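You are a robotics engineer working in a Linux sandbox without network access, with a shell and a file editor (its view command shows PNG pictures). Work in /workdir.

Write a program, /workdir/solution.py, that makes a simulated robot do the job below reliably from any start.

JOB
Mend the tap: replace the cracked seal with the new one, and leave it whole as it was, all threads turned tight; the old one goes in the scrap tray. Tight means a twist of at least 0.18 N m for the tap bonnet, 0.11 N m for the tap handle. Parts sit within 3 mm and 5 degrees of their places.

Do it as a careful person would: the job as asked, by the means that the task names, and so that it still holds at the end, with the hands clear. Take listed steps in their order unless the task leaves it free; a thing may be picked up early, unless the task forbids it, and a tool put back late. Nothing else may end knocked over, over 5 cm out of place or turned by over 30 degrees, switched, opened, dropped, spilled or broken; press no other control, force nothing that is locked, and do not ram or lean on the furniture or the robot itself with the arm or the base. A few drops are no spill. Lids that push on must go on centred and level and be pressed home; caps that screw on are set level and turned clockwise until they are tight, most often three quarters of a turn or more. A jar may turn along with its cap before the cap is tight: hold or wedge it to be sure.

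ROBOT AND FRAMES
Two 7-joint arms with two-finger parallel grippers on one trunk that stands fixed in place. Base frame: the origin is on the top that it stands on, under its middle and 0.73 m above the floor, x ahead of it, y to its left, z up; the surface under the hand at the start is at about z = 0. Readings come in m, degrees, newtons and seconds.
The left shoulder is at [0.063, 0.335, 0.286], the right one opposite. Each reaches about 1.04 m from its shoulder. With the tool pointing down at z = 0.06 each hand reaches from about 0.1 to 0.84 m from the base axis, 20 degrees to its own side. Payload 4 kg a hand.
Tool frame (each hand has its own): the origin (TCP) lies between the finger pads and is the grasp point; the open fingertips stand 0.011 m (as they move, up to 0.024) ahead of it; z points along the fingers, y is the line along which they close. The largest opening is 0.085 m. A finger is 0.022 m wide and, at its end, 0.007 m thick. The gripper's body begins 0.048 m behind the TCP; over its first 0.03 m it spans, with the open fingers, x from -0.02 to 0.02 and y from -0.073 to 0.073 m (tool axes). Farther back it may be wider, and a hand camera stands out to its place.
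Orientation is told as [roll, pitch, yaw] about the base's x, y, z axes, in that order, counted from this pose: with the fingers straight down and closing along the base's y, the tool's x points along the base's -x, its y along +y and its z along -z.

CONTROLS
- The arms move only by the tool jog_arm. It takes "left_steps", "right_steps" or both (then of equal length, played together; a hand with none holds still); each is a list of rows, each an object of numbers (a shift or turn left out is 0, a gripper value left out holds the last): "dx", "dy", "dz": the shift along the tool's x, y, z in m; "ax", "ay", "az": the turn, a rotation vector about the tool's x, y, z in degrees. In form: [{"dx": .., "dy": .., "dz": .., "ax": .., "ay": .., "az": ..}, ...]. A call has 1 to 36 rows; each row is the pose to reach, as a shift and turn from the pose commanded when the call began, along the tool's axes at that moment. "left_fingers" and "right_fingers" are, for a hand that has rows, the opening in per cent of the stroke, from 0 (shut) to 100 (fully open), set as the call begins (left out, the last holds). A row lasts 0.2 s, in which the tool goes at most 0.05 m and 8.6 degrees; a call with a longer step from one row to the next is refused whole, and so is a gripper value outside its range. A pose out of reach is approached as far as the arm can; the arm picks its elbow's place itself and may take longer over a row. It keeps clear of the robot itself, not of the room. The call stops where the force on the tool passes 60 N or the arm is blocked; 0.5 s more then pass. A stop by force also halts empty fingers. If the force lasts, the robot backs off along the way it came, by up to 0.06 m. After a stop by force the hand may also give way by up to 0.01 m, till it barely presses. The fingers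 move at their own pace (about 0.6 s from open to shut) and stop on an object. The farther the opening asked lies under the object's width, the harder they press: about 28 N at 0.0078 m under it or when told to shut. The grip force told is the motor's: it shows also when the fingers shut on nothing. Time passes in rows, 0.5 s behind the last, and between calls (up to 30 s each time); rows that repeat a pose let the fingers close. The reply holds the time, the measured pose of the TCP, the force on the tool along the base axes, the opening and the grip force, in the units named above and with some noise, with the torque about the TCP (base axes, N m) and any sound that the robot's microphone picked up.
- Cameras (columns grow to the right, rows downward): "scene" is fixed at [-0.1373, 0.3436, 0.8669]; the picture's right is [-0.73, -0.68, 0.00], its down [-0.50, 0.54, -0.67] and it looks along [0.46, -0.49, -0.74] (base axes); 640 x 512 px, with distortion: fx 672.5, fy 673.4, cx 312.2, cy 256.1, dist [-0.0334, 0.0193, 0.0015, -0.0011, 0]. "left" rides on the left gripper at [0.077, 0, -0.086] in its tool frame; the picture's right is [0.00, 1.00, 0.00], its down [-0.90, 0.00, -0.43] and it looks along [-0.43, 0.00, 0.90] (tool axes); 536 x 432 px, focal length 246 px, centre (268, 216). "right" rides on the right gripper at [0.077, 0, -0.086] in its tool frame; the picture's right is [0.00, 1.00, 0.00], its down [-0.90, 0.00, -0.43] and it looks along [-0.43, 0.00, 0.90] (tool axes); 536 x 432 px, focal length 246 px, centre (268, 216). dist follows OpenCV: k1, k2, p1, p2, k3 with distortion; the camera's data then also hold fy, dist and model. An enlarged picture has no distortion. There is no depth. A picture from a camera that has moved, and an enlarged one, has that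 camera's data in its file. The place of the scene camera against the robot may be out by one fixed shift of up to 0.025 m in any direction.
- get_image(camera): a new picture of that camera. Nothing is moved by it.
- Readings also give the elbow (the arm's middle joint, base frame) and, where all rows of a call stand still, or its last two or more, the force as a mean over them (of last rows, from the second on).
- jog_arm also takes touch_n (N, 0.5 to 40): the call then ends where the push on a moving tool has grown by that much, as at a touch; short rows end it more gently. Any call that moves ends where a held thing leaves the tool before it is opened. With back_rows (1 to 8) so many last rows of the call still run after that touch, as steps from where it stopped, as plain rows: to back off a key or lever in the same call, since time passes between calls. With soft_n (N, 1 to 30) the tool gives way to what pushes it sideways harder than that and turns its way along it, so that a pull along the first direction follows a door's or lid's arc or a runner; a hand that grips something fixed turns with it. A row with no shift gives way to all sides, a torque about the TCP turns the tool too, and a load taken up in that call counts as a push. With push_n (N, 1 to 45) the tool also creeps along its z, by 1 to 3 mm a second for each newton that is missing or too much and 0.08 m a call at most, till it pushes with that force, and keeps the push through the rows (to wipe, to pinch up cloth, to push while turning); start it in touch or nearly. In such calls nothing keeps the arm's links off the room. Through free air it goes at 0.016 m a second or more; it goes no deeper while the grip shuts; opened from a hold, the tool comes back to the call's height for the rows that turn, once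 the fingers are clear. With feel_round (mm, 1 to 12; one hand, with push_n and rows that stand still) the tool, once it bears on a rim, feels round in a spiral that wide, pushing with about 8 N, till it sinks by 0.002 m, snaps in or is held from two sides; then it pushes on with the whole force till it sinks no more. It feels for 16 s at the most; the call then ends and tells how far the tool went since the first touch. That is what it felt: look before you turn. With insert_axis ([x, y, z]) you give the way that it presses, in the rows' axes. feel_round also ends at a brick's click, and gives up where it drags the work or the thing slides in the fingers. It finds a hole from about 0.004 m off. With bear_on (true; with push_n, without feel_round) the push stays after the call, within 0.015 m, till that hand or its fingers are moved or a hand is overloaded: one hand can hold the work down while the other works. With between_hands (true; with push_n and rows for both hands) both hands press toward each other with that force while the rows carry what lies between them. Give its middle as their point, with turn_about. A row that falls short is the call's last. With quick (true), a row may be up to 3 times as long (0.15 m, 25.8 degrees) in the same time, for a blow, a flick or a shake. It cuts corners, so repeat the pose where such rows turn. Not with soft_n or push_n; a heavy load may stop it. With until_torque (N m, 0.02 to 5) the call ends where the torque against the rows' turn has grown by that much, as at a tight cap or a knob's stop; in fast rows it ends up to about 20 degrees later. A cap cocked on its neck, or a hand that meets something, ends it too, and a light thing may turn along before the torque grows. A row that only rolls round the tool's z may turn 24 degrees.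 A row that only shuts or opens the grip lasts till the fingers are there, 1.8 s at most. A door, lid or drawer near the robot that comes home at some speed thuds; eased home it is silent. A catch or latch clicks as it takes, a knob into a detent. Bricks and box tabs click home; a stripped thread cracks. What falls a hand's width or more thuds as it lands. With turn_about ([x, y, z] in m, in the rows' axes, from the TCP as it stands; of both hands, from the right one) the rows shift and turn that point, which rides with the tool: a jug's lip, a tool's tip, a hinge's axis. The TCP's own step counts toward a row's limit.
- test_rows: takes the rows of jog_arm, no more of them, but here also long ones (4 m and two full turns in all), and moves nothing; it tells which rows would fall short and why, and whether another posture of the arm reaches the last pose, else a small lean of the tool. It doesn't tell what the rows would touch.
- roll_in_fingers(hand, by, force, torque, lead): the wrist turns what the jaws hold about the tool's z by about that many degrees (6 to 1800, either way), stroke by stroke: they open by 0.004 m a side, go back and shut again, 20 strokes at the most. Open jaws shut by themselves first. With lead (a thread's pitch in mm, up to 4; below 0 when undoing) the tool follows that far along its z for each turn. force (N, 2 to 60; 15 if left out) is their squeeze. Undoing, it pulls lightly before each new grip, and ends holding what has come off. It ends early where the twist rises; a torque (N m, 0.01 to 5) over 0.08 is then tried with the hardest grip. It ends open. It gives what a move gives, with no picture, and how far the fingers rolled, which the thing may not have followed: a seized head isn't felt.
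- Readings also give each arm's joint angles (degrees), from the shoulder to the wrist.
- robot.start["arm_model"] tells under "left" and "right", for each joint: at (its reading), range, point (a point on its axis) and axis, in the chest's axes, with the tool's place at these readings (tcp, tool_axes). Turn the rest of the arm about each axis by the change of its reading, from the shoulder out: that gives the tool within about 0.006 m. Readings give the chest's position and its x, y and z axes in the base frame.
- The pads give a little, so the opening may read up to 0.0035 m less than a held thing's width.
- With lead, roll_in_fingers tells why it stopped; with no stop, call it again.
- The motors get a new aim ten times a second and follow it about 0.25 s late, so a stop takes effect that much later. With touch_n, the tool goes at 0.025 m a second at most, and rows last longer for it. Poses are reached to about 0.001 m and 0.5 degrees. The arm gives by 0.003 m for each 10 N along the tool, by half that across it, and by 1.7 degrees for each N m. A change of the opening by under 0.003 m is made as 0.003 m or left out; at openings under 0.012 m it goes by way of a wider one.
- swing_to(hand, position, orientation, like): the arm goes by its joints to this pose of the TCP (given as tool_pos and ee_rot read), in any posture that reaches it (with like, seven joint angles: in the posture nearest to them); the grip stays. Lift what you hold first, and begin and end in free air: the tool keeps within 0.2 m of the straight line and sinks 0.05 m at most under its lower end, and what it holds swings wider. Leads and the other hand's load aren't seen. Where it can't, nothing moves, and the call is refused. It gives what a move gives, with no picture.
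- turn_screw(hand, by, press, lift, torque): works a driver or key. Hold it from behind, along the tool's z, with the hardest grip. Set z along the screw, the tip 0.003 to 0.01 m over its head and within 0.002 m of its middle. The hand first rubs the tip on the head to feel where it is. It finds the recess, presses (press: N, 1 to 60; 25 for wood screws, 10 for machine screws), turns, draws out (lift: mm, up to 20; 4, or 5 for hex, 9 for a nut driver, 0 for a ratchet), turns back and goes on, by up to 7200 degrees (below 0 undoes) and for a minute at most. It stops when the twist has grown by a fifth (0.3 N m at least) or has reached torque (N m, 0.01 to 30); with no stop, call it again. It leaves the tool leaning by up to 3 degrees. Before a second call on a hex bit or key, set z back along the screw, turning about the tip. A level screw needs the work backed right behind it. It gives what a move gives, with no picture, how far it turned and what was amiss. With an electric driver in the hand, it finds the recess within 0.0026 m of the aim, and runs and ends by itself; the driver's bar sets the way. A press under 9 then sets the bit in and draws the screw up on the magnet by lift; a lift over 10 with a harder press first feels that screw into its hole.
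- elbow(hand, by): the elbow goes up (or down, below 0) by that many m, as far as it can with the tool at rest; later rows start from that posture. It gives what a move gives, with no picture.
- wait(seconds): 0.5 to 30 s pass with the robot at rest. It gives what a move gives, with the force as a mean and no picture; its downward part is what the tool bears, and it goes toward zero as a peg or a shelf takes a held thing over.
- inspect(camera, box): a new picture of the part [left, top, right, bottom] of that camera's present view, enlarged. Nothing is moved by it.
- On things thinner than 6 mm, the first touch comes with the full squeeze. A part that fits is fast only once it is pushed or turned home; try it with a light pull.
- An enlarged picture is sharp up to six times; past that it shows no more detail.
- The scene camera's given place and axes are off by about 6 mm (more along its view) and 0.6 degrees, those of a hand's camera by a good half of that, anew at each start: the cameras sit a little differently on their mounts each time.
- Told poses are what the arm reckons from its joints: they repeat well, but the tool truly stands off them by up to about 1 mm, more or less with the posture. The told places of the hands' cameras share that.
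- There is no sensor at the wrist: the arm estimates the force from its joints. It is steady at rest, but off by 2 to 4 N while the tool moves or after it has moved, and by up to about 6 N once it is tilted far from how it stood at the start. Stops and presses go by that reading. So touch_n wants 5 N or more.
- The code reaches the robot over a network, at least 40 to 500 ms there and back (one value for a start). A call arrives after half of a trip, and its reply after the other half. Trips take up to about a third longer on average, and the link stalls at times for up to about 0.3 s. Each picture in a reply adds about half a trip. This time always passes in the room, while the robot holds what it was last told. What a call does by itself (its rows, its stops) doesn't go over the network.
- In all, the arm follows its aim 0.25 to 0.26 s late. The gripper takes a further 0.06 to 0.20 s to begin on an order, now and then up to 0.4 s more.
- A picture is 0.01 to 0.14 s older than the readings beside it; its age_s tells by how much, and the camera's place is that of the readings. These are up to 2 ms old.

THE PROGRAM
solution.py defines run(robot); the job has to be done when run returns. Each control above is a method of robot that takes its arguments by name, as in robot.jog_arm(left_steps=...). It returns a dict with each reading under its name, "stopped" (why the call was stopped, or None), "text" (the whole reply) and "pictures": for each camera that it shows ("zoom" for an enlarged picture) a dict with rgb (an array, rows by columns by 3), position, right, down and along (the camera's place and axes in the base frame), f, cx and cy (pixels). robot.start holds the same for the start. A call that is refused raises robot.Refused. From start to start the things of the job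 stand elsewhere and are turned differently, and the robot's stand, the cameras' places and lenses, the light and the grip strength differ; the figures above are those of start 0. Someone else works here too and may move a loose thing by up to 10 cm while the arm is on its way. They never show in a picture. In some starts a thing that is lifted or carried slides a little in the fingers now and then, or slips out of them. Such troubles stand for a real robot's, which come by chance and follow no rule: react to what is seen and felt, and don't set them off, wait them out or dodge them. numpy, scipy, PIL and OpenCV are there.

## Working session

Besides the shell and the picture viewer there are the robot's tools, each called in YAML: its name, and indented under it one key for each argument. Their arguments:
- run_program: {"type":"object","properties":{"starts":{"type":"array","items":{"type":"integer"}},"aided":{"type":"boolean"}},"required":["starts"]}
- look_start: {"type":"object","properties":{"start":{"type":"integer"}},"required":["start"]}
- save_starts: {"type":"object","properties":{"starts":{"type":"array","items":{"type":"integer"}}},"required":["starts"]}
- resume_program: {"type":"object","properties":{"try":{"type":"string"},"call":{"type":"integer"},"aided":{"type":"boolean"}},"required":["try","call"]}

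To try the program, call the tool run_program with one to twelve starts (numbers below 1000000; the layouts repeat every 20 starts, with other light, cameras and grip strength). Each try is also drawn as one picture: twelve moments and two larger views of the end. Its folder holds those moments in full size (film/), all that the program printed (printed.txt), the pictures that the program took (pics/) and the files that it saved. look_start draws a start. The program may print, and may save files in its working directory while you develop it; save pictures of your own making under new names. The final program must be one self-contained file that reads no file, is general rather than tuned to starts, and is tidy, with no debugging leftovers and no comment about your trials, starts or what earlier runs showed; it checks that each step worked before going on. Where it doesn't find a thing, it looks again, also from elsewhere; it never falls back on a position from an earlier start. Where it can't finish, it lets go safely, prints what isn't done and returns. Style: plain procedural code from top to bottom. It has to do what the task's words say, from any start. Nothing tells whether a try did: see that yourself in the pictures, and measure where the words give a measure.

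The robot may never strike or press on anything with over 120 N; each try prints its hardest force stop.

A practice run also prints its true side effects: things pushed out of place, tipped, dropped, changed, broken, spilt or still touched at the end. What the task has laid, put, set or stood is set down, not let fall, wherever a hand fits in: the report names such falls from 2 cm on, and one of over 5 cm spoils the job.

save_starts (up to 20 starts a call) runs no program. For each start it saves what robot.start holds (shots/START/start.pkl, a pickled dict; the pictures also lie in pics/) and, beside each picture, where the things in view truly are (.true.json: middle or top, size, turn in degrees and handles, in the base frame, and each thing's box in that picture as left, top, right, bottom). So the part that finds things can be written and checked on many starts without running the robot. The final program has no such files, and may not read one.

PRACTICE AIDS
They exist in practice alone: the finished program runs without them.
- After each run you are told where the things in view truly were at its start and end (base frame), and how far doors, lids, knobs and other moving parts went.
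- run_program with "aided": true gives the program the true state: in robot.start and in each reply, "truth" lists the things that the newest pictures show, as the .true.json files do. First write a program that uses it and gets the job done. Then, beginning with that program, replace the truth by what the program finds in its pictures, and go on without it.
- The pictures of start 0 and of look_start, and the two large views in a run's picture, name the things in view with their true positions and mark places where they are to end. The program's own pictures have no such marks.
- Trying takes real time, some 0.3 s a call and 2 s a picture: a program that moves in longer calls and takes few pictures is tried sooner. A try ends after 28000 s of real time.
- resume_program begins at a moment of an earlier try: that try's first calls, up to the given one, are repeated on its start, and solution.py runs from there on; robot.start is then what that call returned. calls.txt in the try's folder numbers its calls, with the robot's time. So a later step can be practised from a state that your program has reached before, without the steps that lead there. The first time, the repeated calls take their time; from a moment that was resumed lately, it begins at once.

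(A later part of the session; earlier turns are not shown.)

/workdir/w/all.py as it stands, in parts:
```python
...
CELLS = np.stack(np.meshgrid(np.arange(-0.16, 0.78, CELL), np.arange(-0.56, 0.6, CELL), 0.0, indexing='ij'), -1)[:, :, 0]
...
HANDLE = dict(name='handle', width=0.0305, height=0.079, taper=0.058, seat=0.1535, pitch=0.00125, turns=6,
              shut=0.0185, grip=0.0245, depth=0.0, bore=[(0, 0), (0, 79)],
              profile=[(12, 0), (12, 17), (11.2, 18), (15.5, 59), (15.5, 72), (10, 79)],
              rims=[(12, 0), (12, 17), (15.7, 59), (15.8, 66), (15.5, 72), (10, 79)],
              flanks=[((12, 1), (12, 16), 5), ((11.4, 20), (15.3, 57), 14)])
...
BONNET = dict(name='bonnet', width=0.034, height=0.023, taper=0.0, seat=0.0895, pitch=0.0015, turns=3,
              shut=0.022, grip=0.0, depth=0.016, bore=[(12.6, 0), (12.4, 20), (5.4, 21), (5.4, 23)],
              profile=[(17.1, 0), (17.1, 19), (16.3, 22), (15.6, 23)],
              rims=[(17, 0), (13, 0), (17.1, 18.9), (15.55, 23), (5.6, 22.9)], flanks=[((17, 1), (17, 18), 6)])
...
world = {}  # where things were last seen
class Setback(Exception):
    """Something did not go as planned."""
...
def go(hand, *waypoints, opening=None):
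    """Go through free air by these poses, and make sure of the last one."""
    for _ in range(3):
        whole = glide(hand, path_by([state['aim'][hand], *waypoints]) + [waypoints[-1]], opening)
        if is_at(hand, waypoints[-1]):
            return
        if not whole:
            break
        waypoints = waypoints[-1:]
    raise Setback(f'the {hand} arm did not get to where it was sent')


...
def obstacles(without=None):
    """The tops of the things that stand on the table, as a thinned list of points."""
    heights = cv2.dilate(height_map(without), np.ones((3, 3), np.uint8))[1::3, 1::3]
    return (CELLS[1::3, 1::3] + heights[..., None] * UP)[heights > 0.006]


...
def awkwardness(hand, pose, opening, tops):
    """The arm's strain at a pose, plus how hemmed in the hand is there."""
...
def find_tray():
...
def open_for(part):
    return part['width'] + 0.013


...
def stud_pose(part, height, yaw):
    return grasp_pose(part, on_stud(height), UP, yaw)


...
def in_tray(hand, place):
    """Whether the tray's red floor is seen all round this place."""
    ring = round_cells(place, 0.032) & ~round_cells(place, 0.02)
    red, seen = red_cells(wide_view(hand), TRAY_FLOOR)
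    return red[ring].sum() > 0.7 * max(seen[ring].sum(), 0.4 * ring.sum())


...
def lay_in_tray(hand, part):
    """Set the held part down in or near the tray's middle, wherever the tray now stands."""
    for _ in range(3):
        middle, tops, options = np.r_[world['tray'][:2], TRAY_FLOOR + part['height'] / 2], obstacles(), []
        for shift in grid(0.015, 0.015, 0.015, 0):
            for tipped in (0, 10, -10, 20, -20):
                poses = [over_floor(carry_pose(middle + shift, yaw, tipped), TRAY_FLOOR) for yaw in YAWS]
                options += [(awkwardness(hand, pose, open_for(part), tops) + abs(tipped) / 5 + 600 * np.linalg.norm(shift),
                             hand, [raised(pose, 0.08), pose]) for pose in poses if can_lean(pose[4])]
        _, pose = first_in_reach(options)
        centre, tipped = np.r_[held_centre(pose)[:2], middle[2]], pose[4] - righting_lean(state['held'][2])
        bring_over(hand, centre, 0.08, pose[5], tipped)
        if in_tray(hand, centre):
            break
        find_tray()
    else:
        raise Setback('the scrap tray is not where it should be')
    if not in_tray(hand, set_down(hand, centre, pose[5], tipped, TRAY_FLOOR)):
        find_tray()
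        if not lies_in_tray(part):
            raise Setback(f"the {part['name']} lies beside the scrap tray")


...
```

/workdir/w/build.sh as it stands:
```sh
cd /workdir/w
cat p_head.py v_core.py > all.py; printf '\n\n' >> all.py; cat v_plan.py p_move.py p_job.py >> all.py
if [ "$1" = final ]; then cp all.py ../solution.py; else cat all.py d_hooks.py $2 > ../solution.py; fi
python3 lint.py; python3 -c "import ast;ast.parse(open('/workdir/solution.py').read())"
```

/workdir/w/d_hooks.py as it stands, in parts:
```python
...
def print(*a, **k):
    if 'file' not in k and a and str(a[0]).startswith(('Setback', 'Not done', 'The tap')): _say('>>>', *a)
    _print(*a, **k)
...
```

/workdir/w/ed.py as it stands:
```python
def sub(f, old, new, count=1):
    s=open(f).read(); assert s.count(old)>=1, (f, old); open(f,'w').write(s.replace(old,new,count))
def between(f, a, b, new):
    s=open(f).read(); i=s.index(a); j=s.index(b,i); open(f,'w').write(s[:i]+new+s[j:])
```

```bash
cut -c1-250 /workdir/runs/062_start182/log.txt
```

```text
 368.4 #164 {'left': [18.6, 19.8, 13.8, 8.7, 8.9, 9.7, 13.0, 14.6, 14.5], 'right': [3.5, 19.8, 51.6, 98.4, 59.7, 31.0, 13.7, 11.7, 13.0]}
 368.4 #164 STEP ['cracked seal']
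 368.4 #164 scrap ['cracked seal']
 368.4 #164 pick_up ['cracked seal']
 368.4 #165   jog l travel 16 [279.4, 549.8, 420.0] [0.0, 0.3, 99.8] F [-0.7, 1.3, 0.3] Tz -0.1 w 47.4 0.0 el 0.69  
 373.4 #166 plan right [126.0, -9.0, 114.0] [0.0, -35.0, -120.0] cost 7.7
 373.4 #167   jog r travel 4 [276.6, -411.3, 358.8] [0.1, -3.2, -104.7] F [-0.9, 1.3, -2.5] Tz 0.02 w 34.0 0.0 el 0.7  
 375.5 #168   jog r travel 4 [274.5, -273.1, 298.2] [0.1, -5.9, -109.9] F [-1.3, 0.6, -0.1] Tz -0.18 w 34.0 0.0 el 0.7  
 377.7 #169   jog r travel 4 [214.2, -145.3, 243.5] [0.0, -8.9, -114.3] F [-0.8, 0.6, -0.7] Tz -0.09 w 34.0 0.0 el 0.7  
 379.3 #170   jog r travel 4 [154.4, -16.9, 188.7] [0.1, -11.3, -118.8] F [-1.0, 1.0, -1.1] Tz 0.05 w 34.0 0.1 el 0.66  
 380.9 #171   jog r travel 4 [140.9, 15.1, 175.6] [-0.1, -29.4, -120.2] F [0.8, 1.1, -0.5] Tz -0.11 w 34.0 0.0 el 0.59  
 382.3 #172   jog r travel 3 [140.5, 15.7, 155.3] [0.0, -34.9, -120.1] F [0.1, 1.0, -2.4] Tz -0.26 w 34.0 0.0 el 0.56  
 384.3 #173 see cracked seal match 0.69 [117.5, -21.8, 91.5] [0.01, 0.0, 1.0] moved [-2.6, -2.0, 0.0] err None 001_see_cracked_seal
 384.3 #174   jog r reach_rou 2 [139.0, 14.4, 157.4] [0.0, -34.9, -120.0] F [0.5, 0.1, -2.0] Tz -0.32 w 34.0 0.1 el 0.56  
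 385.7 #175   jog r feel_to 11 [123.9, -11.2, 114.2] [0.0, -34.9, -120.1] F [-0.7, 2.5, -1.2] Tz 0.04 w 34.0 0.0 el 0.56  
 388.5 #176 see cracked seal match 0.64 [117.8, -22.2, 91.7] [0.0, 0.0, 1.0] moved [0.2, -0.4, 0.1] err None 002_see_cracked_seal
 388.5 #177   jog r reach_rou 2 [123.9, -11.0, 114.6] [0.0, -34.9, -120.1] F [-0.6, 2.5, -1.2] Tz 0.04 w 34.0 0.1 el 0.56  
 389.9 #178   jog r feel_to 1 [123.9, -11.0, 114.5] [0.0, -34.9, -120.1] F [-0.6, 2.6, -1.3] Tz 0.04 w 34.0 0.0 el 0.56  
 390.7 #179   jog r set_finge 1 [123.4, -11.4, 114.4] [0.0, -34.8, -120.0] F [0.2, 2.9, -2.3] Tz -0.06 w 20.7 20.3 el 0.56  
 391.9 #180   jog r feel_to 11 [124.3, -11.7, 167.3] [-0.1, -34.8, -120.0] F [-2.5, 1.1, -2.1] Tz -0.25 w 20.7 20.0 el 0.58  
 394.7 #181 held cracked seal match 0.74 [4.8, -0.5, 22.0] [-33.6, 0.4] was [3.0, 0.0, 25.6] [-32.6, 0.1] err None 003_held_cracked_seal
 394.7 #182 plan right [184.0, -322.0, 30.0] [0.0, -35.9, -105.0] cost 21.3
 394.7 #183   jog r travel 4 [124.2, -11.9, 190.2] [0.1, -17.9, -120.0] F [0.5, 1.3, -2.5] Tz -0.1 w 20.7 20.3 el 0.65  
 397.8 #184   jog r travel 4 [146.5, -128.3, 189.6] [0.0, -21.0, -114.2] F [-0.4, 1.0, -0.5] Tz -0.1 w 20.7 20.2 el 0.68  
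 399.2 #185   jog r travel 4 [176.8, -283.6, 189.8] [0.0, -33.0, -106.9] F [0.0, 2.2, -1.7] Tz -0.09 w 20.7 20.9 el 0.69  
 400.9 #186   jog r travel 4 [184.0, -321.5, 110.2] [-0.1, -35.6, -104.9] F [-0.8, 1.2, -1.7] Tz 0.0 w 20.7 20.0 el 0.64  
 402.3 #187 held cracked seal match 0.67 [5.6, -0.5, 20.9] [-33.7, 0.4] was [4.8, 0.0, 22.0] [-33.6, 0.4] err None 004_held_cracked_seal
 402.3 #188   jog r bring_ove 2 [183.9, -323.2, 110.0] [0.0, -36.1, -104.9] F [0.7, 1.5, -2.0] Tz -0.25 w 20.7 20.5 el 0.64  
 404.1 #189 held cracked seal match 0.68 [5.4, -0.1, 21.4] [-33.4, -0.1] was [5.6, 0.0, 20.9] [-33.7, 0.4] err None 005_held_cracked_seal
 404.1 #190   jog r bring_ove 2 [184.0, -323.2, 110.1] [-0.1, -35.4, -104.9] F [0.6, 0.4, -1.4] Tz -0.1 w 20.7 20.1 el 0.64  
 406.0 #191 wide 006_wide_right
 406.0 #191 in_tray True [181.7, -330.7, 9.5]
 406.0 #192   jog r feel_to 28 [184.2, -322.8, 31.3] [-0.1, -35.4, -104.9] F [-0.8, 0.2, -0.6] Tz -0.07 w 20.7 20.4 el 0.57 stopped in row 28 (right hand): the force on the tool changed by as much as was asked; the commanded pose now lies on the row'
 412.6 #193   jog r set_finge 1 [184.2, -322.8, 31.3] [-0.1, -35.4, -104.9] F [-0.7, -0.1, -1.1] Tz -0.08 w 34.0 0.0 el 0.57  
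 413.6 #194   jog r set_down 3 [184.3, -322.1, 81.4] [-0.1, -35.3, -104.9] F [0.1, 0.3, -2.2] Tz -0.27 w 34.0 0.0 el 0.62  
 414.9 #195 see cracked seal match 0.78 [180.9, -333.4, 9.6] [0.0, 0.0, 1.0] moved [-0.9, -2.7, 0.1] err None 007_see_cracked_seal
 414.9 #196 wide 008_wide_right
 414.9 #196 in_tray False [180.9, -333.4, 9.6]
 414.9 #196 find_tray []
 414.9 #197   jog r overlook 4 [195.0, -310.7, 195.0] [-0.1, -32.6, -98.2] F [0.2, 0.2, -1.7] Tz -0.33 w 59.9 0.0 el 0.7  
 417.2 #198   jog r overlook 4 [239.6, -264.0, 249.0] [0.2, -19.7, -71.7] F [-0.6, 0.3, -2.5] Tz -0.08 w 59.9 0.0 el 0.7  
 418.8 #199   jog r overlook 4 [284.8, -218.2, 302.8] [-0.1, -6.9, -45.7] F [-0.3, 0.2, -1.1] Tz -0.11 w 59.9 0.1 el 0.7  
 420.2 #200   jog r overlook 4 [329.2, -172.1, 356.6] [0.0, 5.6, -19.1] F [-0.7, 0.3, -1.6] Tz -0.09 w 59.9 0.0 el 0.71  
 421.6 #201   jog r overlook 4 [352.5, -149.9, 383.1] [-0.1, 24.0, -6.1] F [-1.1, 0.3, -0.2] Tz 0.03 w 59.9 0.1 el 0.68  
 423.1 #202   jog r overlook 1 [352.5, -149.8, 383.1] [-0.1, 24.0, -6.1] F [-1.0, 0.3, -0.4] Tz 0.04 w 59.9 0.0 el 0.68  
 424.0 #203 wide 009_wide_right
 424.0 #204   jog l overlook 15 [353.1, 250.5, 384.5] [-0.2, 23.9, 11.6] F [-0.3, 0.3, 0.0] Tz 0.02 w 59.9 0.1 el 0.66  
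 428.1 #205 wide 010_wide_left
 428.1 #206   jog r overlook 5 [390.5, -149.5, 420.1] [0.0, 0.2, -6.2] F [-1.6, 1.7, -0.5] Tz -0.21 w 59.9 0.1 el 0.7  
 430.0 #207 wide 011_wide_right
 430.0 #208   jog l overlook 5 [390.8, 250.1, 419.8] [0.1, 0.1, 11.5] F [-1.4, 0.1, -0.4] Tz 0.0 w 59.9 0.0 el 0.7  
 431.9 #209 wide 012_wide_left
 431.9 #209 free_the_hand []
 431.9 #210   jog r feel_to 1 [390.4, -149.6, 419.9] [0.0, 0.2, -6.2] F [-1.3, 1.7, -0.6] Tz -0.19 w 59.9 0.1 el 0.7  
 432.9 #211   jog r travel 14 [279.3, -549.5, 420.7] [0.2, -0.2, -100.1] F [-1.5, 1.4, 0.2] Tz -0.13 w 59.9 0.0 el 0.71  
 436.4 #212   jog l travel 13 [279.9, 549.6, 420.9] [0.3, 0.0, 100.2] F [0.0, 0.2, -0.9] Tz -0.1 w 59.9 0.1 el 0.68  
 439.8 #213    swing_to left [0.05, 0.33, 0.71] [279.8, 549.7, 420.0] [-32.4, -0.7, 12.4, 86.5, 0.4, 94.2, 125.0] 
```

```bash
cd /workdir/w; python3 - <<'E'
from ed import *
sub('p_job.py', '''    for _ in range(3):
        middle, tops, options''', '''    for looks in range(3):
        middle, tops, options''')
sub('p_job.py', '''        if in_tray(hand, centre):
            break
        find_tray()
    else:
        raise Setback('the scrap tray is not where it should be')
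''', '''        if in_tray(hand, centre) or looks == 2:
            break
        find_tray()
''')
E
sh build.sh; cat > t63.py <<'E'
from all import *
import all as A
z=np.zeros(CELLS.shape[:2])
for y in (0.28,0.23,0.18,0.13,0.08,0.03,-0.02,-0.07,-0.12):
    row=[]
    for x in (0.07,0.12,0.17,0.22,0.27,0.32,0.37,0.42):
        world.update(tap=np.array([x,y,0.]),tray=np.array([x+0.03,y-0.3,1.6]),clutter=z,leaflet=z,wall=x+0.45,parts={})
        tops=obstacles(world['tap']); c=[]
        for hand in ('left','right'):
            c.append(max(min(max(awkwardness(hand,stud_pose(p,p['seat'],low+t),open_for(p),tops) for t in range(0,121,30)) for low in range(-150,31,10)) for p in (HANDLE,BONNET)))
        row.append('%5.1f/%5.1f'%tuple(c))
    print('%5.2f'%y,' | '.join(row))
E
python3 t63.py
```

```text
undefined set() unused {None} long [] lines 1593
 0.28   inf/  inf |   inf/  inf |   inf/  inf |  28.1/  inf |  10.5/  4.6 |   4.7/  4.5 |   4.6/  6.1 |   4.8/ 14.8
 0.23   inf/  inf |   inf/  inf |  36.5/  inf |  18.4/ 10.4 |   6.7/  4.5 |   4.7/  4.6 |   4.6/  4.5 |   4.6/  4.5
 0.18  33.4/ 13.6 |  28.6/ 18.4 |  18.5/ 11.0 |   8.6/  4.4 |   4.5/  4.5 |   4.5/  4.5 |   4.4/  4.4 |   4.5/  4.5
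 0.13  12.6/  6.5 |  10.6/  5.7 |   6.8/  4.5 |   4.6/  4.4 |   4.7/  4.6 |   4.7/  4.5 |   4.6/  4.6 |   4.7/  4.6
 0.08   5.2/  5.8 |   4.5/  4.5 |   4.5/  4.5 |   4.5/  4.4 |   4.6/  4.5 |   4.7/  4.6 |   4.6/  4.6 |   4.6/  4.7
 0.03  20.0/ 19.7 |   8.5/  8.3 |   4.5/  4.5 |   4.4/  4.4 |   4.5/  4.5 |   4.5/  4.5 |   4.4/  4.4 |   4.5/  4.5
-0.02  19.5/ 19.6 |   8.2/  8.3 |   4.5/  4.5 |   4.5/  4.5 |   4.5/  4.6 |   4.6/  4.7 |   4.6/  4.6 |   4.7/  4.7
-0.07  19.2/ 16.5 |   4.5/  4.5 |   4.5/  4.6 |   4.4/  4.5 |   4.6/  4.7 |   4.5/  4.6 |   4.6/  4.6 |   4.6/  4.7
-0.12   5.4/  9.9 |   4.8/  8.3 |   4.5/  5.5 |   4.4/  4.4 |   4.5/  4.5 |   4.5/  4.5 |   4.4/  4.4 |   4.5/  4.5
```

run_program:
  starts: [202,188,149,152,157,144,150,154,156,147,208,222]

```text
start 202: the program ran to its end; ended at 795 s after 419 calls; force stops 0; side effects: none; picture: runs/063_start202/film.png
truly, at the start (base frame, m): new seal middle [0.249, 0.154, 0.006], turned -32.0 degrees; tap bonnet middle [0.12, -0.02, 0.089], turned -90.0 degrees; tap handle middle [0.12, -0.02, 0.154], turned -90.0 degrees; drip scrap top [0.18, -0.334, 0.004], turned -97.0 degrees; leaflet middle [0.383, -0.314, 0.133], turned -81.0 degrees; handle rest middle [0.182, -0.191, 0.017], turned -110.0 degrees; scrap tray middle [0.18, -0.334, 0.013], turned -97.0 degrees
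truly, at the end (base frame, m): tap bonnet middle [0.12, -0.02, 0.089], turned 1.0 degrees; tap handle middle [0.12, -0.02, 0.154], turned -88.0 degrees; cracked seal middle [0.178, -0.328, 0.01], turned 45.0 degrees; drip scrap top [0.18, -0.334, 0.004], turned -97.0 degrees; leaflet middle [0.383, -0.314, 0.133], turned -81.0 degrees; tap spares carton middle [0.41, 0.4, 0.028], turned -98.0 degrees
The tap is mended.

start 188: the program ran to its end; ended at 767 s after 424 calls; force stops 0; side effects: none; picture: runs/063_start188/film.png
truly, at the start (base frame, m): new seal middle [0.065, 0.219, 0.006], turned -16.0 degrees; tap bonnet middle [0.17, 0.03, 0.089], turned -90.0 degrees; tap handle middle [0.17, 0.03, 0.154], turned -90.0 degrees; drip scrap top [0.077, -0.181, 0.004], turned -119.0 degrees; leaflet middle [0.419, -0.318, 0.133], turned -99.0 degrees; handle rest middle [0.227, -0.122, 0.017], turned -75.0 degrees
truly, at the end (base frame, m): tap bonnet middle [0.17, 0.03, 0.089], turned 2.0 degrees; tap handle middle [0.17, 0.03, 0.154], turned -83.0 degrees; cracked seal middle [0.076, -0.182, 0.01], turned -90.0 degrees; drip scrap top [0.077, -0.181, 0.004], turned -119.0 degrees; leaflet middle [0.419, -0.318, 0.133], turned -99.0 degrees; tap spares carton middle [0.46, 0.45, 0.028], turned -98.0 degrees
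The tap is mended.

start 149: the program ran to its end; ended at 820 s after 384 calls; force stops 0; side effects: none; picture: runs/063_start149/film.png
truly, at the start (base frame, m): new seal middle [0.047, 0.095, 0.006], turned 36.0 degrees; tap bonnet middle [0.17, 0.08, 0.089], turned -90.0 degrees; tap handle middle [0.17, 0.08, 0.154], turned -90.0 degrees; drip scrap top [0.19, -0.242, 0.004], turned -66.0 degrees; leaflet middle [0.409, -0.267, 0.133], turned -88.0 degrees; handle rest middle [0.234, -0.048, 0.017], turned -92.0 degrees
truly, at the end (base frame, m): new seal middle [0.17, 0.08, 0.091], turned 157.0 degrees; tap bonnet middle [0.17, 0.08, 0.089], turned 2.0 degrees; tap handle middle [0.17, 0.08, 0.154], turned -80.0 degrees; cracked seal middle [0.192, -0.239, 0.01], turned -120.0 degrees; drip scrap top [0.19, -0.242, 0.004], turned -66.0 degrees; tap spares carton middle [0.46, 0.5, 0.028], turned -98.0 degrees
Setback: the new seal is not where it should be.
The tap is mended.

start 152: the program ran to its end; ended at 740 s after 358 calls; force stops 0; side effects: none; picture: runs/063_start152/film.png
truly, at the start (base frame, m): new seal middle [0.102, 0.173, 0.006], turned 116.0 degrees; tap bonnet middle [0.17, 0.13, 0.089], turned -90.0 degrees; tap handle middle [0.17, 0.13, 0.154], turned -90.0 degrees; drip scrap top [0.216, -0.16, 0.004], turned -123.0 degrees; leaflet middle [0.455, -0.241, 0.133], turned -82.0 degrees
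truly, at the end (base frame, m): tap bonnet middle [0.17, 0.13, 0.089], turned 8.0 degrees; tap handle middle [0.17, 0.13, 0.154], turned -84.0 degrees; cracked seal middle [0.219, -0.161, 0.01], turned -118.0 degrees; drip scrap top [0.216, -0.16, 0.004], turned -123.0 degrees; tap spares carton middle [0.46, 0.55, 0.028], turned -98.0 degrees
The tap is mended.

start 157: the program ran to its end; ended at 705 s after 353 calls; force stops 0; side effects: none; picture: runs/063_start157/film.png
truly, at the start (base frame, m): new seal middle [0.138, 0.263, 0.006], turned 29.0 degrees; tap bonnet middle [0.22, 0.18, 0.089], turned -90.0 degrees; tap handle middle [0.22, 0.18, 0.154], turned -90.0 degrees; drip scrap top [0.246, -0.161, 0.004], turned -70.0 degrees; leaflet middle [0.479, -0.09, 0.133], turned -98.0 degrees
truly, at the end (base frame, m): new seal middle [0.22, 0.18, 0.091], turned 178.0 degrees; tap bonnet middle [0.22, 0.18, 0.089], turned -104.0 degrees; tap handle middle [0.22, 0.18, 0.154], turned -87.0 degrees; cracked seal middle [0.247, -0.161, 0.01], turned -105.0 degrees; drip scrap top [0.246, -0.161, 0.004], turned -70.0 degrees
The tap is mended.

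start 144: the program ran to its end; ended at 775 s after 389 calls; force stops 0; side effects: none; picture: runs/063_start144/film.png
truly, at the start (base frame, m): new seal middle [0.178, 0.309, 0.006], turned 58.0 degrees; tap bonnet middle [0.27, 0.08, 0.089], turned -90.0 degrees; tap handle middle [0.27, 0.08, 0.154], turned -90.0 degrees; drip scrap top [0.234, -0.219, 0.004], turned -86.0 degrees
truly, at the end (base frame, m): new seal middle [0.27, 0.08, 0.091], turned -154.0 degrees; tap bonnet middle [0.27, 0.08, 0.089], turned -119.0 degrees; tap handle middle [0.27, 0.08, 0.154], turned -80.0 degrees; cracked seal middle [0.236, -0.219, 0.01], turned -105.0 degrees; drip scrap top [0.234, -0.219, 0.004], turned -86.0 degrees
Setback: the bonnet is not where it should be.
The tap is mended.

start 150: the program ran to its end; ended at 771 s after 352 calls; force stops 0; side effects: none; picture: runs/063_start150/film.png
truly, at the start (base frame, m): new seal middle [0.353, 0.289, 0.006], turned -47.0 degrees; tap bonnet middle [0.27, 0.03, 0.089], turned -90.0 degrees; tap handle middle [0.27, 0.03, 0.154], turned -90.0 degrees; drip scrap top [0.282, -0.272, 0.004], turned -61.0 degrees; leaflet middle [0.502, -0.308, 0.133], turned -90.0 degrees; handle rest middle [0.243, -0.113, 0.017], turned -91.0 degrees; scrap tray middle [0.282, -0.272, 0.013], turned -61.0 degrees
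truly, at the end (base frame, m): tap bonnet middle [0.27, 0.03, 0.089], turned 2.0 degrees; tap handle middle [0.27, 0.03, 0.154], turned 37.0 degrees; cracked seal middle [0.283, -0.272, 0.01], turned -75.0 degrees; drip scrap top [0.282, -0.272, 0.004], turned -61.0 degrees
The tap is mended.

start 154: the program ran to its end; ended at 682 s after 334 calls; force stops 0; side effects: none; picture: runs/063_start154/film.png
truly, at the start (base frame, m): new seal middle [0.311, 0.221, 0.006], turned -112.0 degrees; tap bonnet middle [0.17, 0.18, 0.089], turned -90.0 degrees; tap handle middle [0.17, 0.18, 0.154], turned -90.0 degrees; drip scrap top [0.189, -0.107, 0.004], turned -72.0 degrees; leaflet middle [0.481, -0.196, 0.133], turned -87.0 degrees
truly, at the end (base frame, m): tap bonnet middle [0.17, 0.18, 0.089], turned -101.0 degrees; tap handle middle [0.17, 0.18, 0.154], turned -87.0 degrees; cracked seal middle [0.19, -0.107, 0.01], turned -90.0 degrees; drip scrap top [0.189, -0.107, 0.004], turned -72.0 degrees; tap spares carton middle [0.46, 0.6, 0.028], turned -98.0 degrees
The tap is mended.

start 156: the program ran to its end; ended at 710 s after 359 calls; force stops 0; side effects: none; picture: runs/063_start156/film.png
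truly, at the start (base frame, m): new seal middle [0.311, 0.286, 0.006], turned -171.0 degrees; tap bonnet middle [0.17, 0.13, 0.089], turned -90.0 degrees; tap handle middle [0.17, 0.13, 0.154], turned -90.0 degrees; leaflet middle [0.424, -0.154, 0.133], turned -94.0 degrees; tap spares carton middle [0.46, 0.55, 0.028], turned -98.0 degrees
truly, at the end (base frame, m): tap bonnet middle [0.17, 0.13, 0.089], turned -109.0 degrees; tap handle middle [0.17, 0.13, 0.154], turned -79.0 degrees; cracked seal middle [0.211, -0.21, 0.01], turned -90.0 degrees; drip scrap top [0.209, -0.211, 0.004], turned -111.0 degrees; tap spares carton middle [0.46, 0.55, 0.028], turned -98.0 degrees
The tap is mended.

start 147: the program ran to its end; ended at 777 s after 346 calls; force stops 0; side effects: none; picture: runs/063_start147/film.png
truly, at the start (base frame, m): new seal middle [0.19, 0.024, 0.006], turned 89.0 degrees; tap bonnet middle [0.22, 0.13, 0.089], turned -90.0 degrees; tap handle middle [0.22, 0.13, 0.154], turned -90.0 degrees; drip scrap top [0.242, -0.185, 0.004], turned -63.0 degrees; leaflet middle [0.5, -0.232, 0.133], turned -93.0 degrees
truly, at the end (base frame, m): tap bonnet middle [0.22, 0.13, 0.089], turned -112.0 degrees; tap handle middle [0.22, 0.13, 0.154], turned -83.0 degrees; cracked seal middle [0.245, -0.185, 0.01], turned -90.0 degrees; drip scrap top [0.242, -0.185, 0.004], turned -63.0 degrees
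The tap is mended.

start 208: the program ran to its end; ended at 697 s after 349 calls; force stops 0; side effects: none; picture: runs/063_start208/film.png
truly, at the start (base frame, m): new seal middle [0.065, 0.219, 0.006], turned -16.0 degrees; tap bonnet middle [0.17, 0.03, 0.089], turned -90.0 degrees; tap handle middle [0.17, 0.03, 0.154], turned -90.0 degrees; drip scrap top [0.077, -0.181, 0.004], turned -119.0 degrees; leaflet middle [0.419, -0.318, 0.133], turned -99.0 degrees; handle rest middle [0.227, -0.121, 0.017], turned -75.0 degrees
truly, at the end (base frame, m): tap bonnet middle [0.17, 0.03, 0.089], turned -1.0 degrees; tap handle middle [0.17, 0.03, 0.154], turned -85.0 degrees; cracked seal middle [0.078, -0.18, 0.01], turned -105.0 degrees; drip scrap top [0.077, -0.181, 0.004], turned -119.0 degrees; leaflet middle [0.419, -0.318, 0.133], turned -99.0 degrees; tap spares carton middle [0.46, 0.45, 0.028], turned -98.0 degrees
The tap is mended.

start 222: the program ran to its end; ended at 839 s after 399 calls; force stops 0; side effects: none; picture: runs/063_start222/film.png
truly, at the start (base frame, m): new seal middle [0.249, 0.154, 0.006], turned -32.0 degrees; tap bonnet middle [0.12, -0.02, 0.089], turned -90.0 degrees; tap handle middle [0.12, -0.02, 0.154], turned -90.0 degrees; drip scrap top [0.18, -0.334, 0.004], turned -97.0 degrees; leaflet middle [0.383, -0.314, 0.133], turned -81.0 degrees; scrap tray middle [0.18, -0.334, 0.013], turned -97.0 degrees; handle rest middle [0.182, -0.191, 0.017], turned -110.0 degrees
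truly, at the end (base frame, m): new seal middle [0.121, -0.02, 0.091], turned -47.0 degrees; tap bonnet middle [0.12, -0.02, 0.089], turned -11.0 degrees; tap handle middle [0.12, -0.02, 0.154], turned -87.0 degrees; cracked seal middle [0.18, -0.332, 0.009], turned 60.0 degrees; drip scrap top [0.18, -0.334, 0.004], turned -97.0 degrees; leaflet middle [0.383, -0.314, 0.133], turned -81.0 degrees; tap spares carton middle [0.41, 0.4, 0.028], turned -98.0 degrees
Setback: the bonnet is not where it should be.
The tap is mended.
```

```bash
cd /workdir/runs; grep -h "twist\|STEP\|stud " 063_start150/log.txt | cut -c1-120 | tail -24; for d in 063_*; do echo "$d tests-short $(grep -c '  test ' $d/log.txt) swings $(grep -c swing_to $d/log.txt) $(grep -h '>>>' $d/log.txt | cut -c1-70 | tr '\n' '|')"; done; cmp /workdir/solution.py <(cat /workdir/w/all.py /workdir/w/d_hooks.py) && echo dev-build-current
```

```text
  78.5 #38 STEP ['handle']
 248.6 #108 STEP ['bonnet']
 353.7 #151 STEP ['cracked seal']
 398.1 #173 STEP ['new seal']
 398.1 #173 put_on_stud ['new seal']
 439.5 #194 stud new seal match 0.80 over seat [-0.2, 0.0, 0.1] err None 033_stud_new_seal
 439.5 #194 STEP ['bonnet']
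 439.5 #195 put_on_stud ['bonnet']
 542.7 #242 twist 0.2
 545.3 #244 twist -0.02
 549.6 #247 twist 0.58
 552.2 #249 twist -0.02
 560.3 #253 twist -0.5
 563.4 #255 twist -0.07
 567.9 #258 twist 0.44
 570.5 #260 twist -0.06
 573.0 #263 stud bonnet match 0.71 over seat [-0.1, -0.3, -1.6] err None 038_stud_bonnet
 573.0 #263 STEP ['handle']
 573.0 #264 put_on_stud ['handle']
 742.1 #338 twist 0.41
 744.7 #340 twist 0.02
 752.9 #344 twist 0.37
 755.5 #346 twist -0.07
 758.8 #349 stud handle match 0.80 over seat [-0.3, 0.2, -0.6] err None 043_stud_handle
063_start144 tests-short 0 swings 2  398.3 #196 >>> Setback: the bonnet is not where it should be.| 763.5 #386 >>> The tap is mended.|
063_start147 tests-short 0 swings 2  763.7 #343 >>> The tap is mended.|
063_start149 tests-short 0 swings 2  393.3 #176 >>> Setback: the new seal is not where it should be.| 807.1 #381 >>> The tap is mended.|
063_start150 tests-short 0 swings 1  758.8 #349 >>> The tap is mended.|
063_start152 tests-short 0 swings 2  727.6 #355 >>> The tap is mended.|
063_start154 tests-short 0 swings 2  667.0 #330 >>> The tap is mended.|
063_start156 tests-short 0 swings 2  697.6 #356 >>> The tap is mended.|
063_start157 tests-short 0 swings 0  696.8 #350 >>> The tap is mended.|
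063_start188 tests-short 0 swings 1  755.0 #421 >>> The tap is mended.|
063_start202 tests-short 40 swings 2  782.5 #416 >>> The tap is mended.|
063_start208 tests-short 0 swings 2  684.8 #346 >>> The tap is mended.|
063_start222 tests-short 0 swings 3  429.3 #200 >>> Setback: the bonnet is not where it should be.| 826.1 #396 >>> The tap is mended.|
dev-build-current
```

View /workdir/runs/063_start150/film.png

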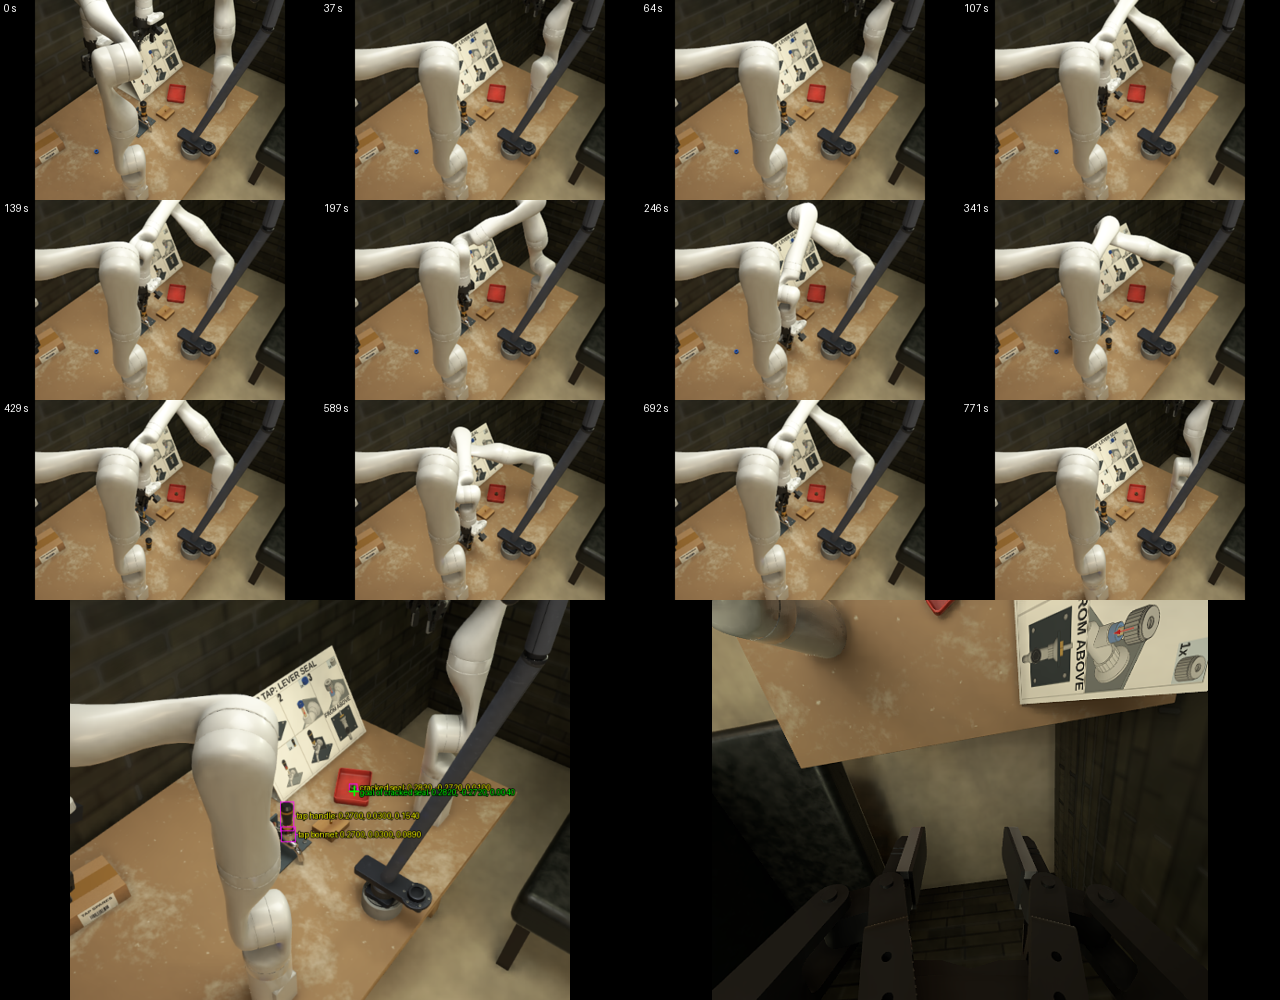

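```bash
cd /workdir/runs; grep -n "  test \|STEP\|plan \|>>>" 063_start202/log.txt | cut -c1-200 | head -90; awk '/STEP \[.cracked seal/{f=1} /STEP \[.new seal/{f=0} f' 063_start202/log.txt | grep -v "  test " | cut -c1-220
```

```text
1:   1.1 #1 STEP []
12:  15.1 #11 plan left [270.0, -15.0, 270.0] [0.0, 0.0, 0.0] cost 2.0
17:  23.8 #16 plan right [270.0, -15.0, 270.0] [0.0, 0.0, 0.0] cost 2.0
37:  63.0 #35 plan left [119.0, -16.0, 270.0] [0.0, 0.0, 0.0] cost 0.0
40:  66.7 #37 STEP ['handle']
42:  66.7 #38 plan left [120.0, -21.0, 178.0] [0.0, 0.0, 90.0] cost 0.6
101: 206.9 #95 plan left [303.0, 42.0, 64.0] [0.0, 0.2, 0.0] cost 0.0
111: 221.4 #104 STEP ['bonnet']
113: 221.4 #105 plan left [120.0, -20.0, 106.0] [0.0, 0.0, 70.0] cost 8.2
148: 304.4 #138 plan left [340.0, 136.0, 27.0] [0.0, 0.1, 15.0] cost 0.1
160: 321.1 #149 STEP ['cracked seal']
163: 321.1 #150 plan left [120.0, -21.0, 112.0] [0.0, 0.0, 0.0] cost 1.6
174: 337.1 #161   test left hand would fall short: row 5, 6 (row 5: the arm would meet the other arm; short by 0.119 m and 0.0 degrees; another posture o
175: 337.1 #162 plan left [179.0, -330.0, 29.0] [0.0, 0.1, 135.0] cost 1.8
189: 359.7 #173 STEP ['new seal']
193: 359.7 #174   test left hand would fall short: row 1 (row 1: joint 4 at its end (1 is at the shoulder); short by 0.014 m and 0.0 degrees; another pos
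194: 359.7 #175   test left hand would fall short: row 1 (row 1: joint 4 at its end (1 is at the shoulder); short by 0.014 m and 0.0 degrees; another pos
195: 359.7 #176   test left hand would fall short: row 1 (row 1: joint 4 at its end (1 is at the shoulder); short by 0.014 m and 0.0 degrees; another pos
196: 359.7 #177   test left hand would fall short: row 1 (row 1: joint 4 at its end (1 is at the shoulder); short by 0.014 m and 0.0 degrees; another pos
197: 359.7 #178   test left hand would fall short: row 1 (row 1: joint 4 at its end (1 is at the shoulder); short by 0.034 m and 0.0 degrees; another pos
198: 359.7 #179   test left hand would fall short: row 1 (row 1: joint 4 at its end (1 is at the shoulder); short by 0.014 m and 0.0 degrees; another pos
199: 359.7 #180   test left hand would fall short: row 1 (row 1: joint 4 at its end (1 is at the shoulder); short by 0.014 m and 0.0 degrees; another pos
200: 359.7 #181   test left hand would fall short: row 1 (row 1: joint 4 at its end (1 is at the shoulder); short by 0.014 m and 0.0 degrees; another pos
201: 359.7 #182   test left hand would fall short: row 1 (row 1: joint 4 at its end (1 is at the shoulder); short by 0.014 m and 0.0 degrees; another pos
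202: 359.7 #183   test left hand would fall short: row 1 (row 1: joint 4 at its end (1 is at the shoulder); short by 0.014 m and 0.0 degrees; another pos
203: 359.7 #184   test left hand would fall short: row 1 (row 1: joint 4 at its end (1 is at the shoulder); short by 0.014 m and 0.0 degrees; another pos
204: 359.7 #185   test left hand would fall short: row 1 (row 1: joint 4 at its end (1 is at the shoulder); short by 0.014 m and 0.0 degrees; another pos
205: 359.7 #186   test left hand would fall short: row 1 (row 1: joint 4 at its end (1 is at the shoulder); short by 0.014 m and 0.0 degrees; another pos
206: 359.7 #187   test left hand would fall short: row 1 (row 1: joint 4 at its end (1 is at the shoulder); short by 0.014 m and 0.0 degrees; another pos
207: 359.7 #188   test left hand would fall short: row 1 (row 1: joint 4 at its end (1 is at the shoulder); short by 0.014 m and 0.0 degrees; another pos
208: 359.7 #189   test left hand would fall short: row 1 (row 1: joint 4 at its end (1 is at the shoulder); short by 0.014 m and 0.0 degrees; another pos
209: 359.7 #190   test left hand would fall short: row 1 (row 1: joint 4 at its end (1 is at the shoulder); short by 0.014 m and 0.0 degrees; another pos
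210: 359.7 #191   test left hand would fall short: row 1 (row 1: joint 4 at its end (1 is at the shoulder); short by 0.014 m and 0.0 degrees; another pos
211: 359.7 #192   test left hand would fall short: row 1 (row 1: joint 4 at its end (1 is at the shoulder); short by 0.014 m and 0.0 degrees; another pos
212: 359.7 #193   test left hand would fall short: row 1 (row 1: joint 4 at its end (1 is at the shoulder); short by 0.014 m and 0.0 degrees; another pos
213: 359.7 #194   test left hand would fall short: row 1 (row 1: joint 4 at its end (1 is at the shoulder); short by 0.014 m and 0.0 degrees; another pos
214: 359.7 #195   test left hand would fall short: row 1 (row 1: joint 4 at its end (1 is at the shoulder); short by 0.033 m and 0.0 degrees; another pos
215: 359.7 #196   test left hand would fall short: row 1 (row 1: joint 4 at its end (1 is at the shoulder); short by 0.033 m and 0.0 degrees; another pos
216: 359.7 #197   test left hand would fall short: row 1 (row 1: joint 4 at its end (1 is at the shoulder); short by 0.033 m and 0.0 degrees; another pos
217: 359.7 #198   test left hand would fall short: row 1 (row 1: joint 4 at its end (1 is at the shoulder); short by 0.033 m and 0.0 degrees; another pos
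218: 359.7 #199   test left hand would fall short: row 1 (row 1: joint 4 at its end (1 is at the shoulder); short by 0.012 m and 0.0 degrees; another pos
219: 359.7 #200   test left hand would fall short: row 1 (row 1: joint 4 at its end (1 is at the shoulder); short by 0.014 m and 0.0 degrees; another pos
220: 359.7 #201   test left hand would fall short: row 1 (row 1: joint 4 at its end (1 is at the shoulder); short by 0.014 m and 0.0 degrees; another pos
221: 359.7 #202   test left hand would fall short: row 1 (row 1: joint 4 at its end (1 is at the shoulder); short by 0.014 m and 0.0 degrees; another pos
222: 359.7 #203   test left hand would fall short: row 1 (row 1: joint 4 at its end (1 is at the shoulder); short by 0.014 m and 0.0 degrees; another pos
223: 359.7 #204   test left hand would fall short: row 1 (row 1: joint 4 at its end (1 is at the shoulder); short by 0.034 m and 0.0 degrees; another pos
224: 359.7 #205   test left hand would fall short: row 1 (row 1: joint 4 at its end (1 is at the shoulder); short by 0.014 m and 0.0 degrees; another pos
225: 359.7 #206   test left hand would fall short: row 1 (row 1: joint 4 at its end (1 is at the shoulder); short by 0.012 m and 0.0 degrees; another pos
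226: 359.7 #207   test left hand would fall short: row 1 (row 1: joint 4 at its end (1 is at the shoulder); short by 0.033 m and 0.0 degrees; another pos
227: 359.7 #208   test left hand would fall short: row 1 (row 1: joint 4 at its end (1 is at the shoulder); short by 0.033 m and 0.0 degrees; another pos
228: 359.7 #209   test left hand would fall short: row 1 (row 1: joint 4 at its end (1 is at the shoulder); short by 0.012 m and 0.0 degrees; another pos
229: 359.7 #210   test left hand would fall short: row 1 (row 1: joint 4 at its end (1 is at the shoulder); short by 0.014 m and 0.0 degrees; another pos
230: 359.7 #211   test left hand would fall short: row 1 (row 1: joint 4 at its end (1 is at the shoulder); short by 0.014 m and 0.0 degrees; another pos
231: 359.7 #212   test left hand would fall short: row 1 (row 1: joint 4 at its end (1 is at the shoulder); short by 0.033 m and 0.0 degrees; another pos
235: 411.5 #216 plan right [248.0, 157.0, 27.0] [0.0, 0.0, 0.0] cost 3.5
249: 430.1 #228 plan right [401.0, 23.0, 29.0] [0.0, -0.5, -45.0] cost 0.3
259: 449.6 #237 plan left [401.0, 23.0, 27.0] [0.0, 0.0, 30.0] cost 0.5
270: 465.9 #248 plan left [119.0, -20.0, 113.0] [0.0, -0.5, 0.0] cost 0.8
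281: 481.3 #257 STEP ['bonnet']
282: 481.3 #258 plan left [120.0, -20.0, 106.0] [0.0, 0.0, 70.0] cost 8.2
285: 481.3 #259 plan left [341.0, 136.0, 27.0] [0.0, 0.0, 15.0] cost 0.1
296: 497.0 #270 plan left [120.0, -20.0, 109.0] [0.0, -0.9, 70.0] cost 6.7
359: 606.0 #330 STEP ['handle']
360: 606.0 #331 plan left [120.0, -20.0, 178.0] [0.0, 0.0, 90.0] cost 0.6
363: 606.0 #332 plan left [305.0, 41.0, 64.0] [0.0, 0.0, 0.0] cost 0.0
374: 620.5 #343 plan left [120.0, -20.0, 186.0] [0.0, -0.3, 90.0] cost 0.6
450: 782.5 #416 >>> The tap is mended.
 321.1 #149 STEP ['cracked seal']
 321.1 #149 scrap ['cracked seal']
 321.1 #149 pick_up ['cracked seal']
 321.1 #150 plan left [120.0, -21.0, 112.0] [0.0, 0.0, 0.0] cost 1.6
 321.1 #151   jog l travel 12 [120.0, -20.4, 162.3] [0.0, -0.4, -0.3] F [1.3, 0.9, 0.1] Tz 0.06 w 34.0 0.1 el 0.69  
 326.3 #152 see cracked seal match 0.80 [120.2, -21.1, 91.6] [0.0, -0.0, 1.0] moved [0.0, -0.2, 0.1] err None 023_see_cracked_seal
 326.3 #153   jog l reach_rou 2 [120.3, -20.4, 162.5] [0.0, -0.4, -0.3] F [1.3, 0.8, 0.3] Tz 0.05 w 34.0 0.0 el 0.69  
 327.7 #154   jog l feel_to 10 [119.9, -21.3, 112.1] [0.0, 0.1, 0.1] F [2.1, -0.3, -0.4] Tz 0.21 w 34.0 0.1 el 0.67  
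 330.4 #155 see cracked seal match 0.69 [119.8, -21.0, 91.8] [0.0, -0.0, 1.0] moved [-0.4, 0.1, 0.2] err None 024_see_cracked_seal
 330.4 #156   jog l reach_rou 2 [119.8, -21.4, 112.4] [0.0, 0.1, 0.1] F [2.1, -0.4, -0.3] Tz 0.22 w 34.0 0.1 el 0.67  
 331.8 #157   jog l feel_to 1 [119.8, -21.4, 112.4] [0.0, 0.1, 0.1] F [2.1, -0.3, -0.3] Tz 0.21 w 34.0 0.1 el 0.67  
 332.7 #158   jog l set_finge 1 [119.6, -21.2, 112.6] [-0.2, 0.1, 0.1] F [1.9, -0.3, -1.1] Tz 0.1 w 20.8 21.4 el 0.67  
 334.2 #159   jog l feel_to 11 [119.6, -20.9, 165.4] [-0.2, 0.1, 0.1] F [0.2, 1.4, -0.4] Tz -0.13 w 20.8 21.8 el 0.69  
 337.1 #160 held cracked seal match 0.89 [-0.4, -0.4, 19.2] [0.1, -0.0] was [-0.2, 0.0, 20.8] [-0.1, -0.2] err None 025_held_cracked_seal
 337.1 #162 plan left [179.0, -330.0, 29.0] [0.0, 0.1, 135.0] cost 1.8
 337.1 #163   jog l travel 27 [178.6, -330.0, 108.6] [0.1, 0.1, 134.8] F [1.1, 0.2, -0.8] Tz 0.14 w 20.8 20.9 el 0.48  
 347.5 #164 held cracked seal match 0.78 [1.0, -0.3, 19.5] [0.3, -0.1] was [-0.4, 0.0, 19.2] [0.1, -0.0] err None 026_held_cracked_seal
 347.5 #165   jog l bring_ove 2 [178.0, -329.5, 108.7] [0.1, 0.1, 134.8] F [1.5, 0.5, -1.0] Tz 0.15 w 20.8 21.3 el 0.48  
 349.0 #166 held cracked seal match 0.89 [1.0, -0.2, 19.3] [0.1, -0.2] was [1.0, 0.0, 19.5] [0.3, -0.1] err None 027_held_cracked_seal
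 349.0 #167   jog l bring_ove 2 [178.1, -329.4, 108.4] [0.1, 0.0, 134.8] F [1.5, 0.5, -1.0] Tz 0.14 w 20.8 22.0 el 0.48  
 350.4 #168 wide 028_wide_left
 350.4 #168 in_tray True [178.9, -329.9, 9.5]
 350.4 #169   jog l feel_to 27 [178.1, -329.2, 29.8] [0.1, 0.0, 134.8] F [0.2, -0.4, 1.7] Tz 0.25 w 20.8 21.2 el 0.44 stopped in row 27 (left hand): the force on the tool changed by as much as was asked; the commanded po
 357.3 #170   jog l set_finge 1 [178.1, -329.1, 29.7] [0.1, 0.0, 134.8] F [0.2, -0.6, 1.2] Tz 0.25 w 34.0 0.0 el 0.44  
 358.4 #171   jog l set_down 3 [178.5, -328.3, 80.5] [0.1, 0.0, 134.9] F [1.0, 0.5, -0.5] Tz -0.04 w 34.0 0.0 el 0.47  
 359.7 #172 see cracked seal match 0.89 [178.3, -329.3, 9.6] [0.0, -0.0, 1.0] moved [-0.6, 0.6, 0.1] err None 029_see_cracked_seal
 359.7 #173 wide 030_wide_left
 359.7 #173 in_tray True [178.3, -329.3, 9.6]
```

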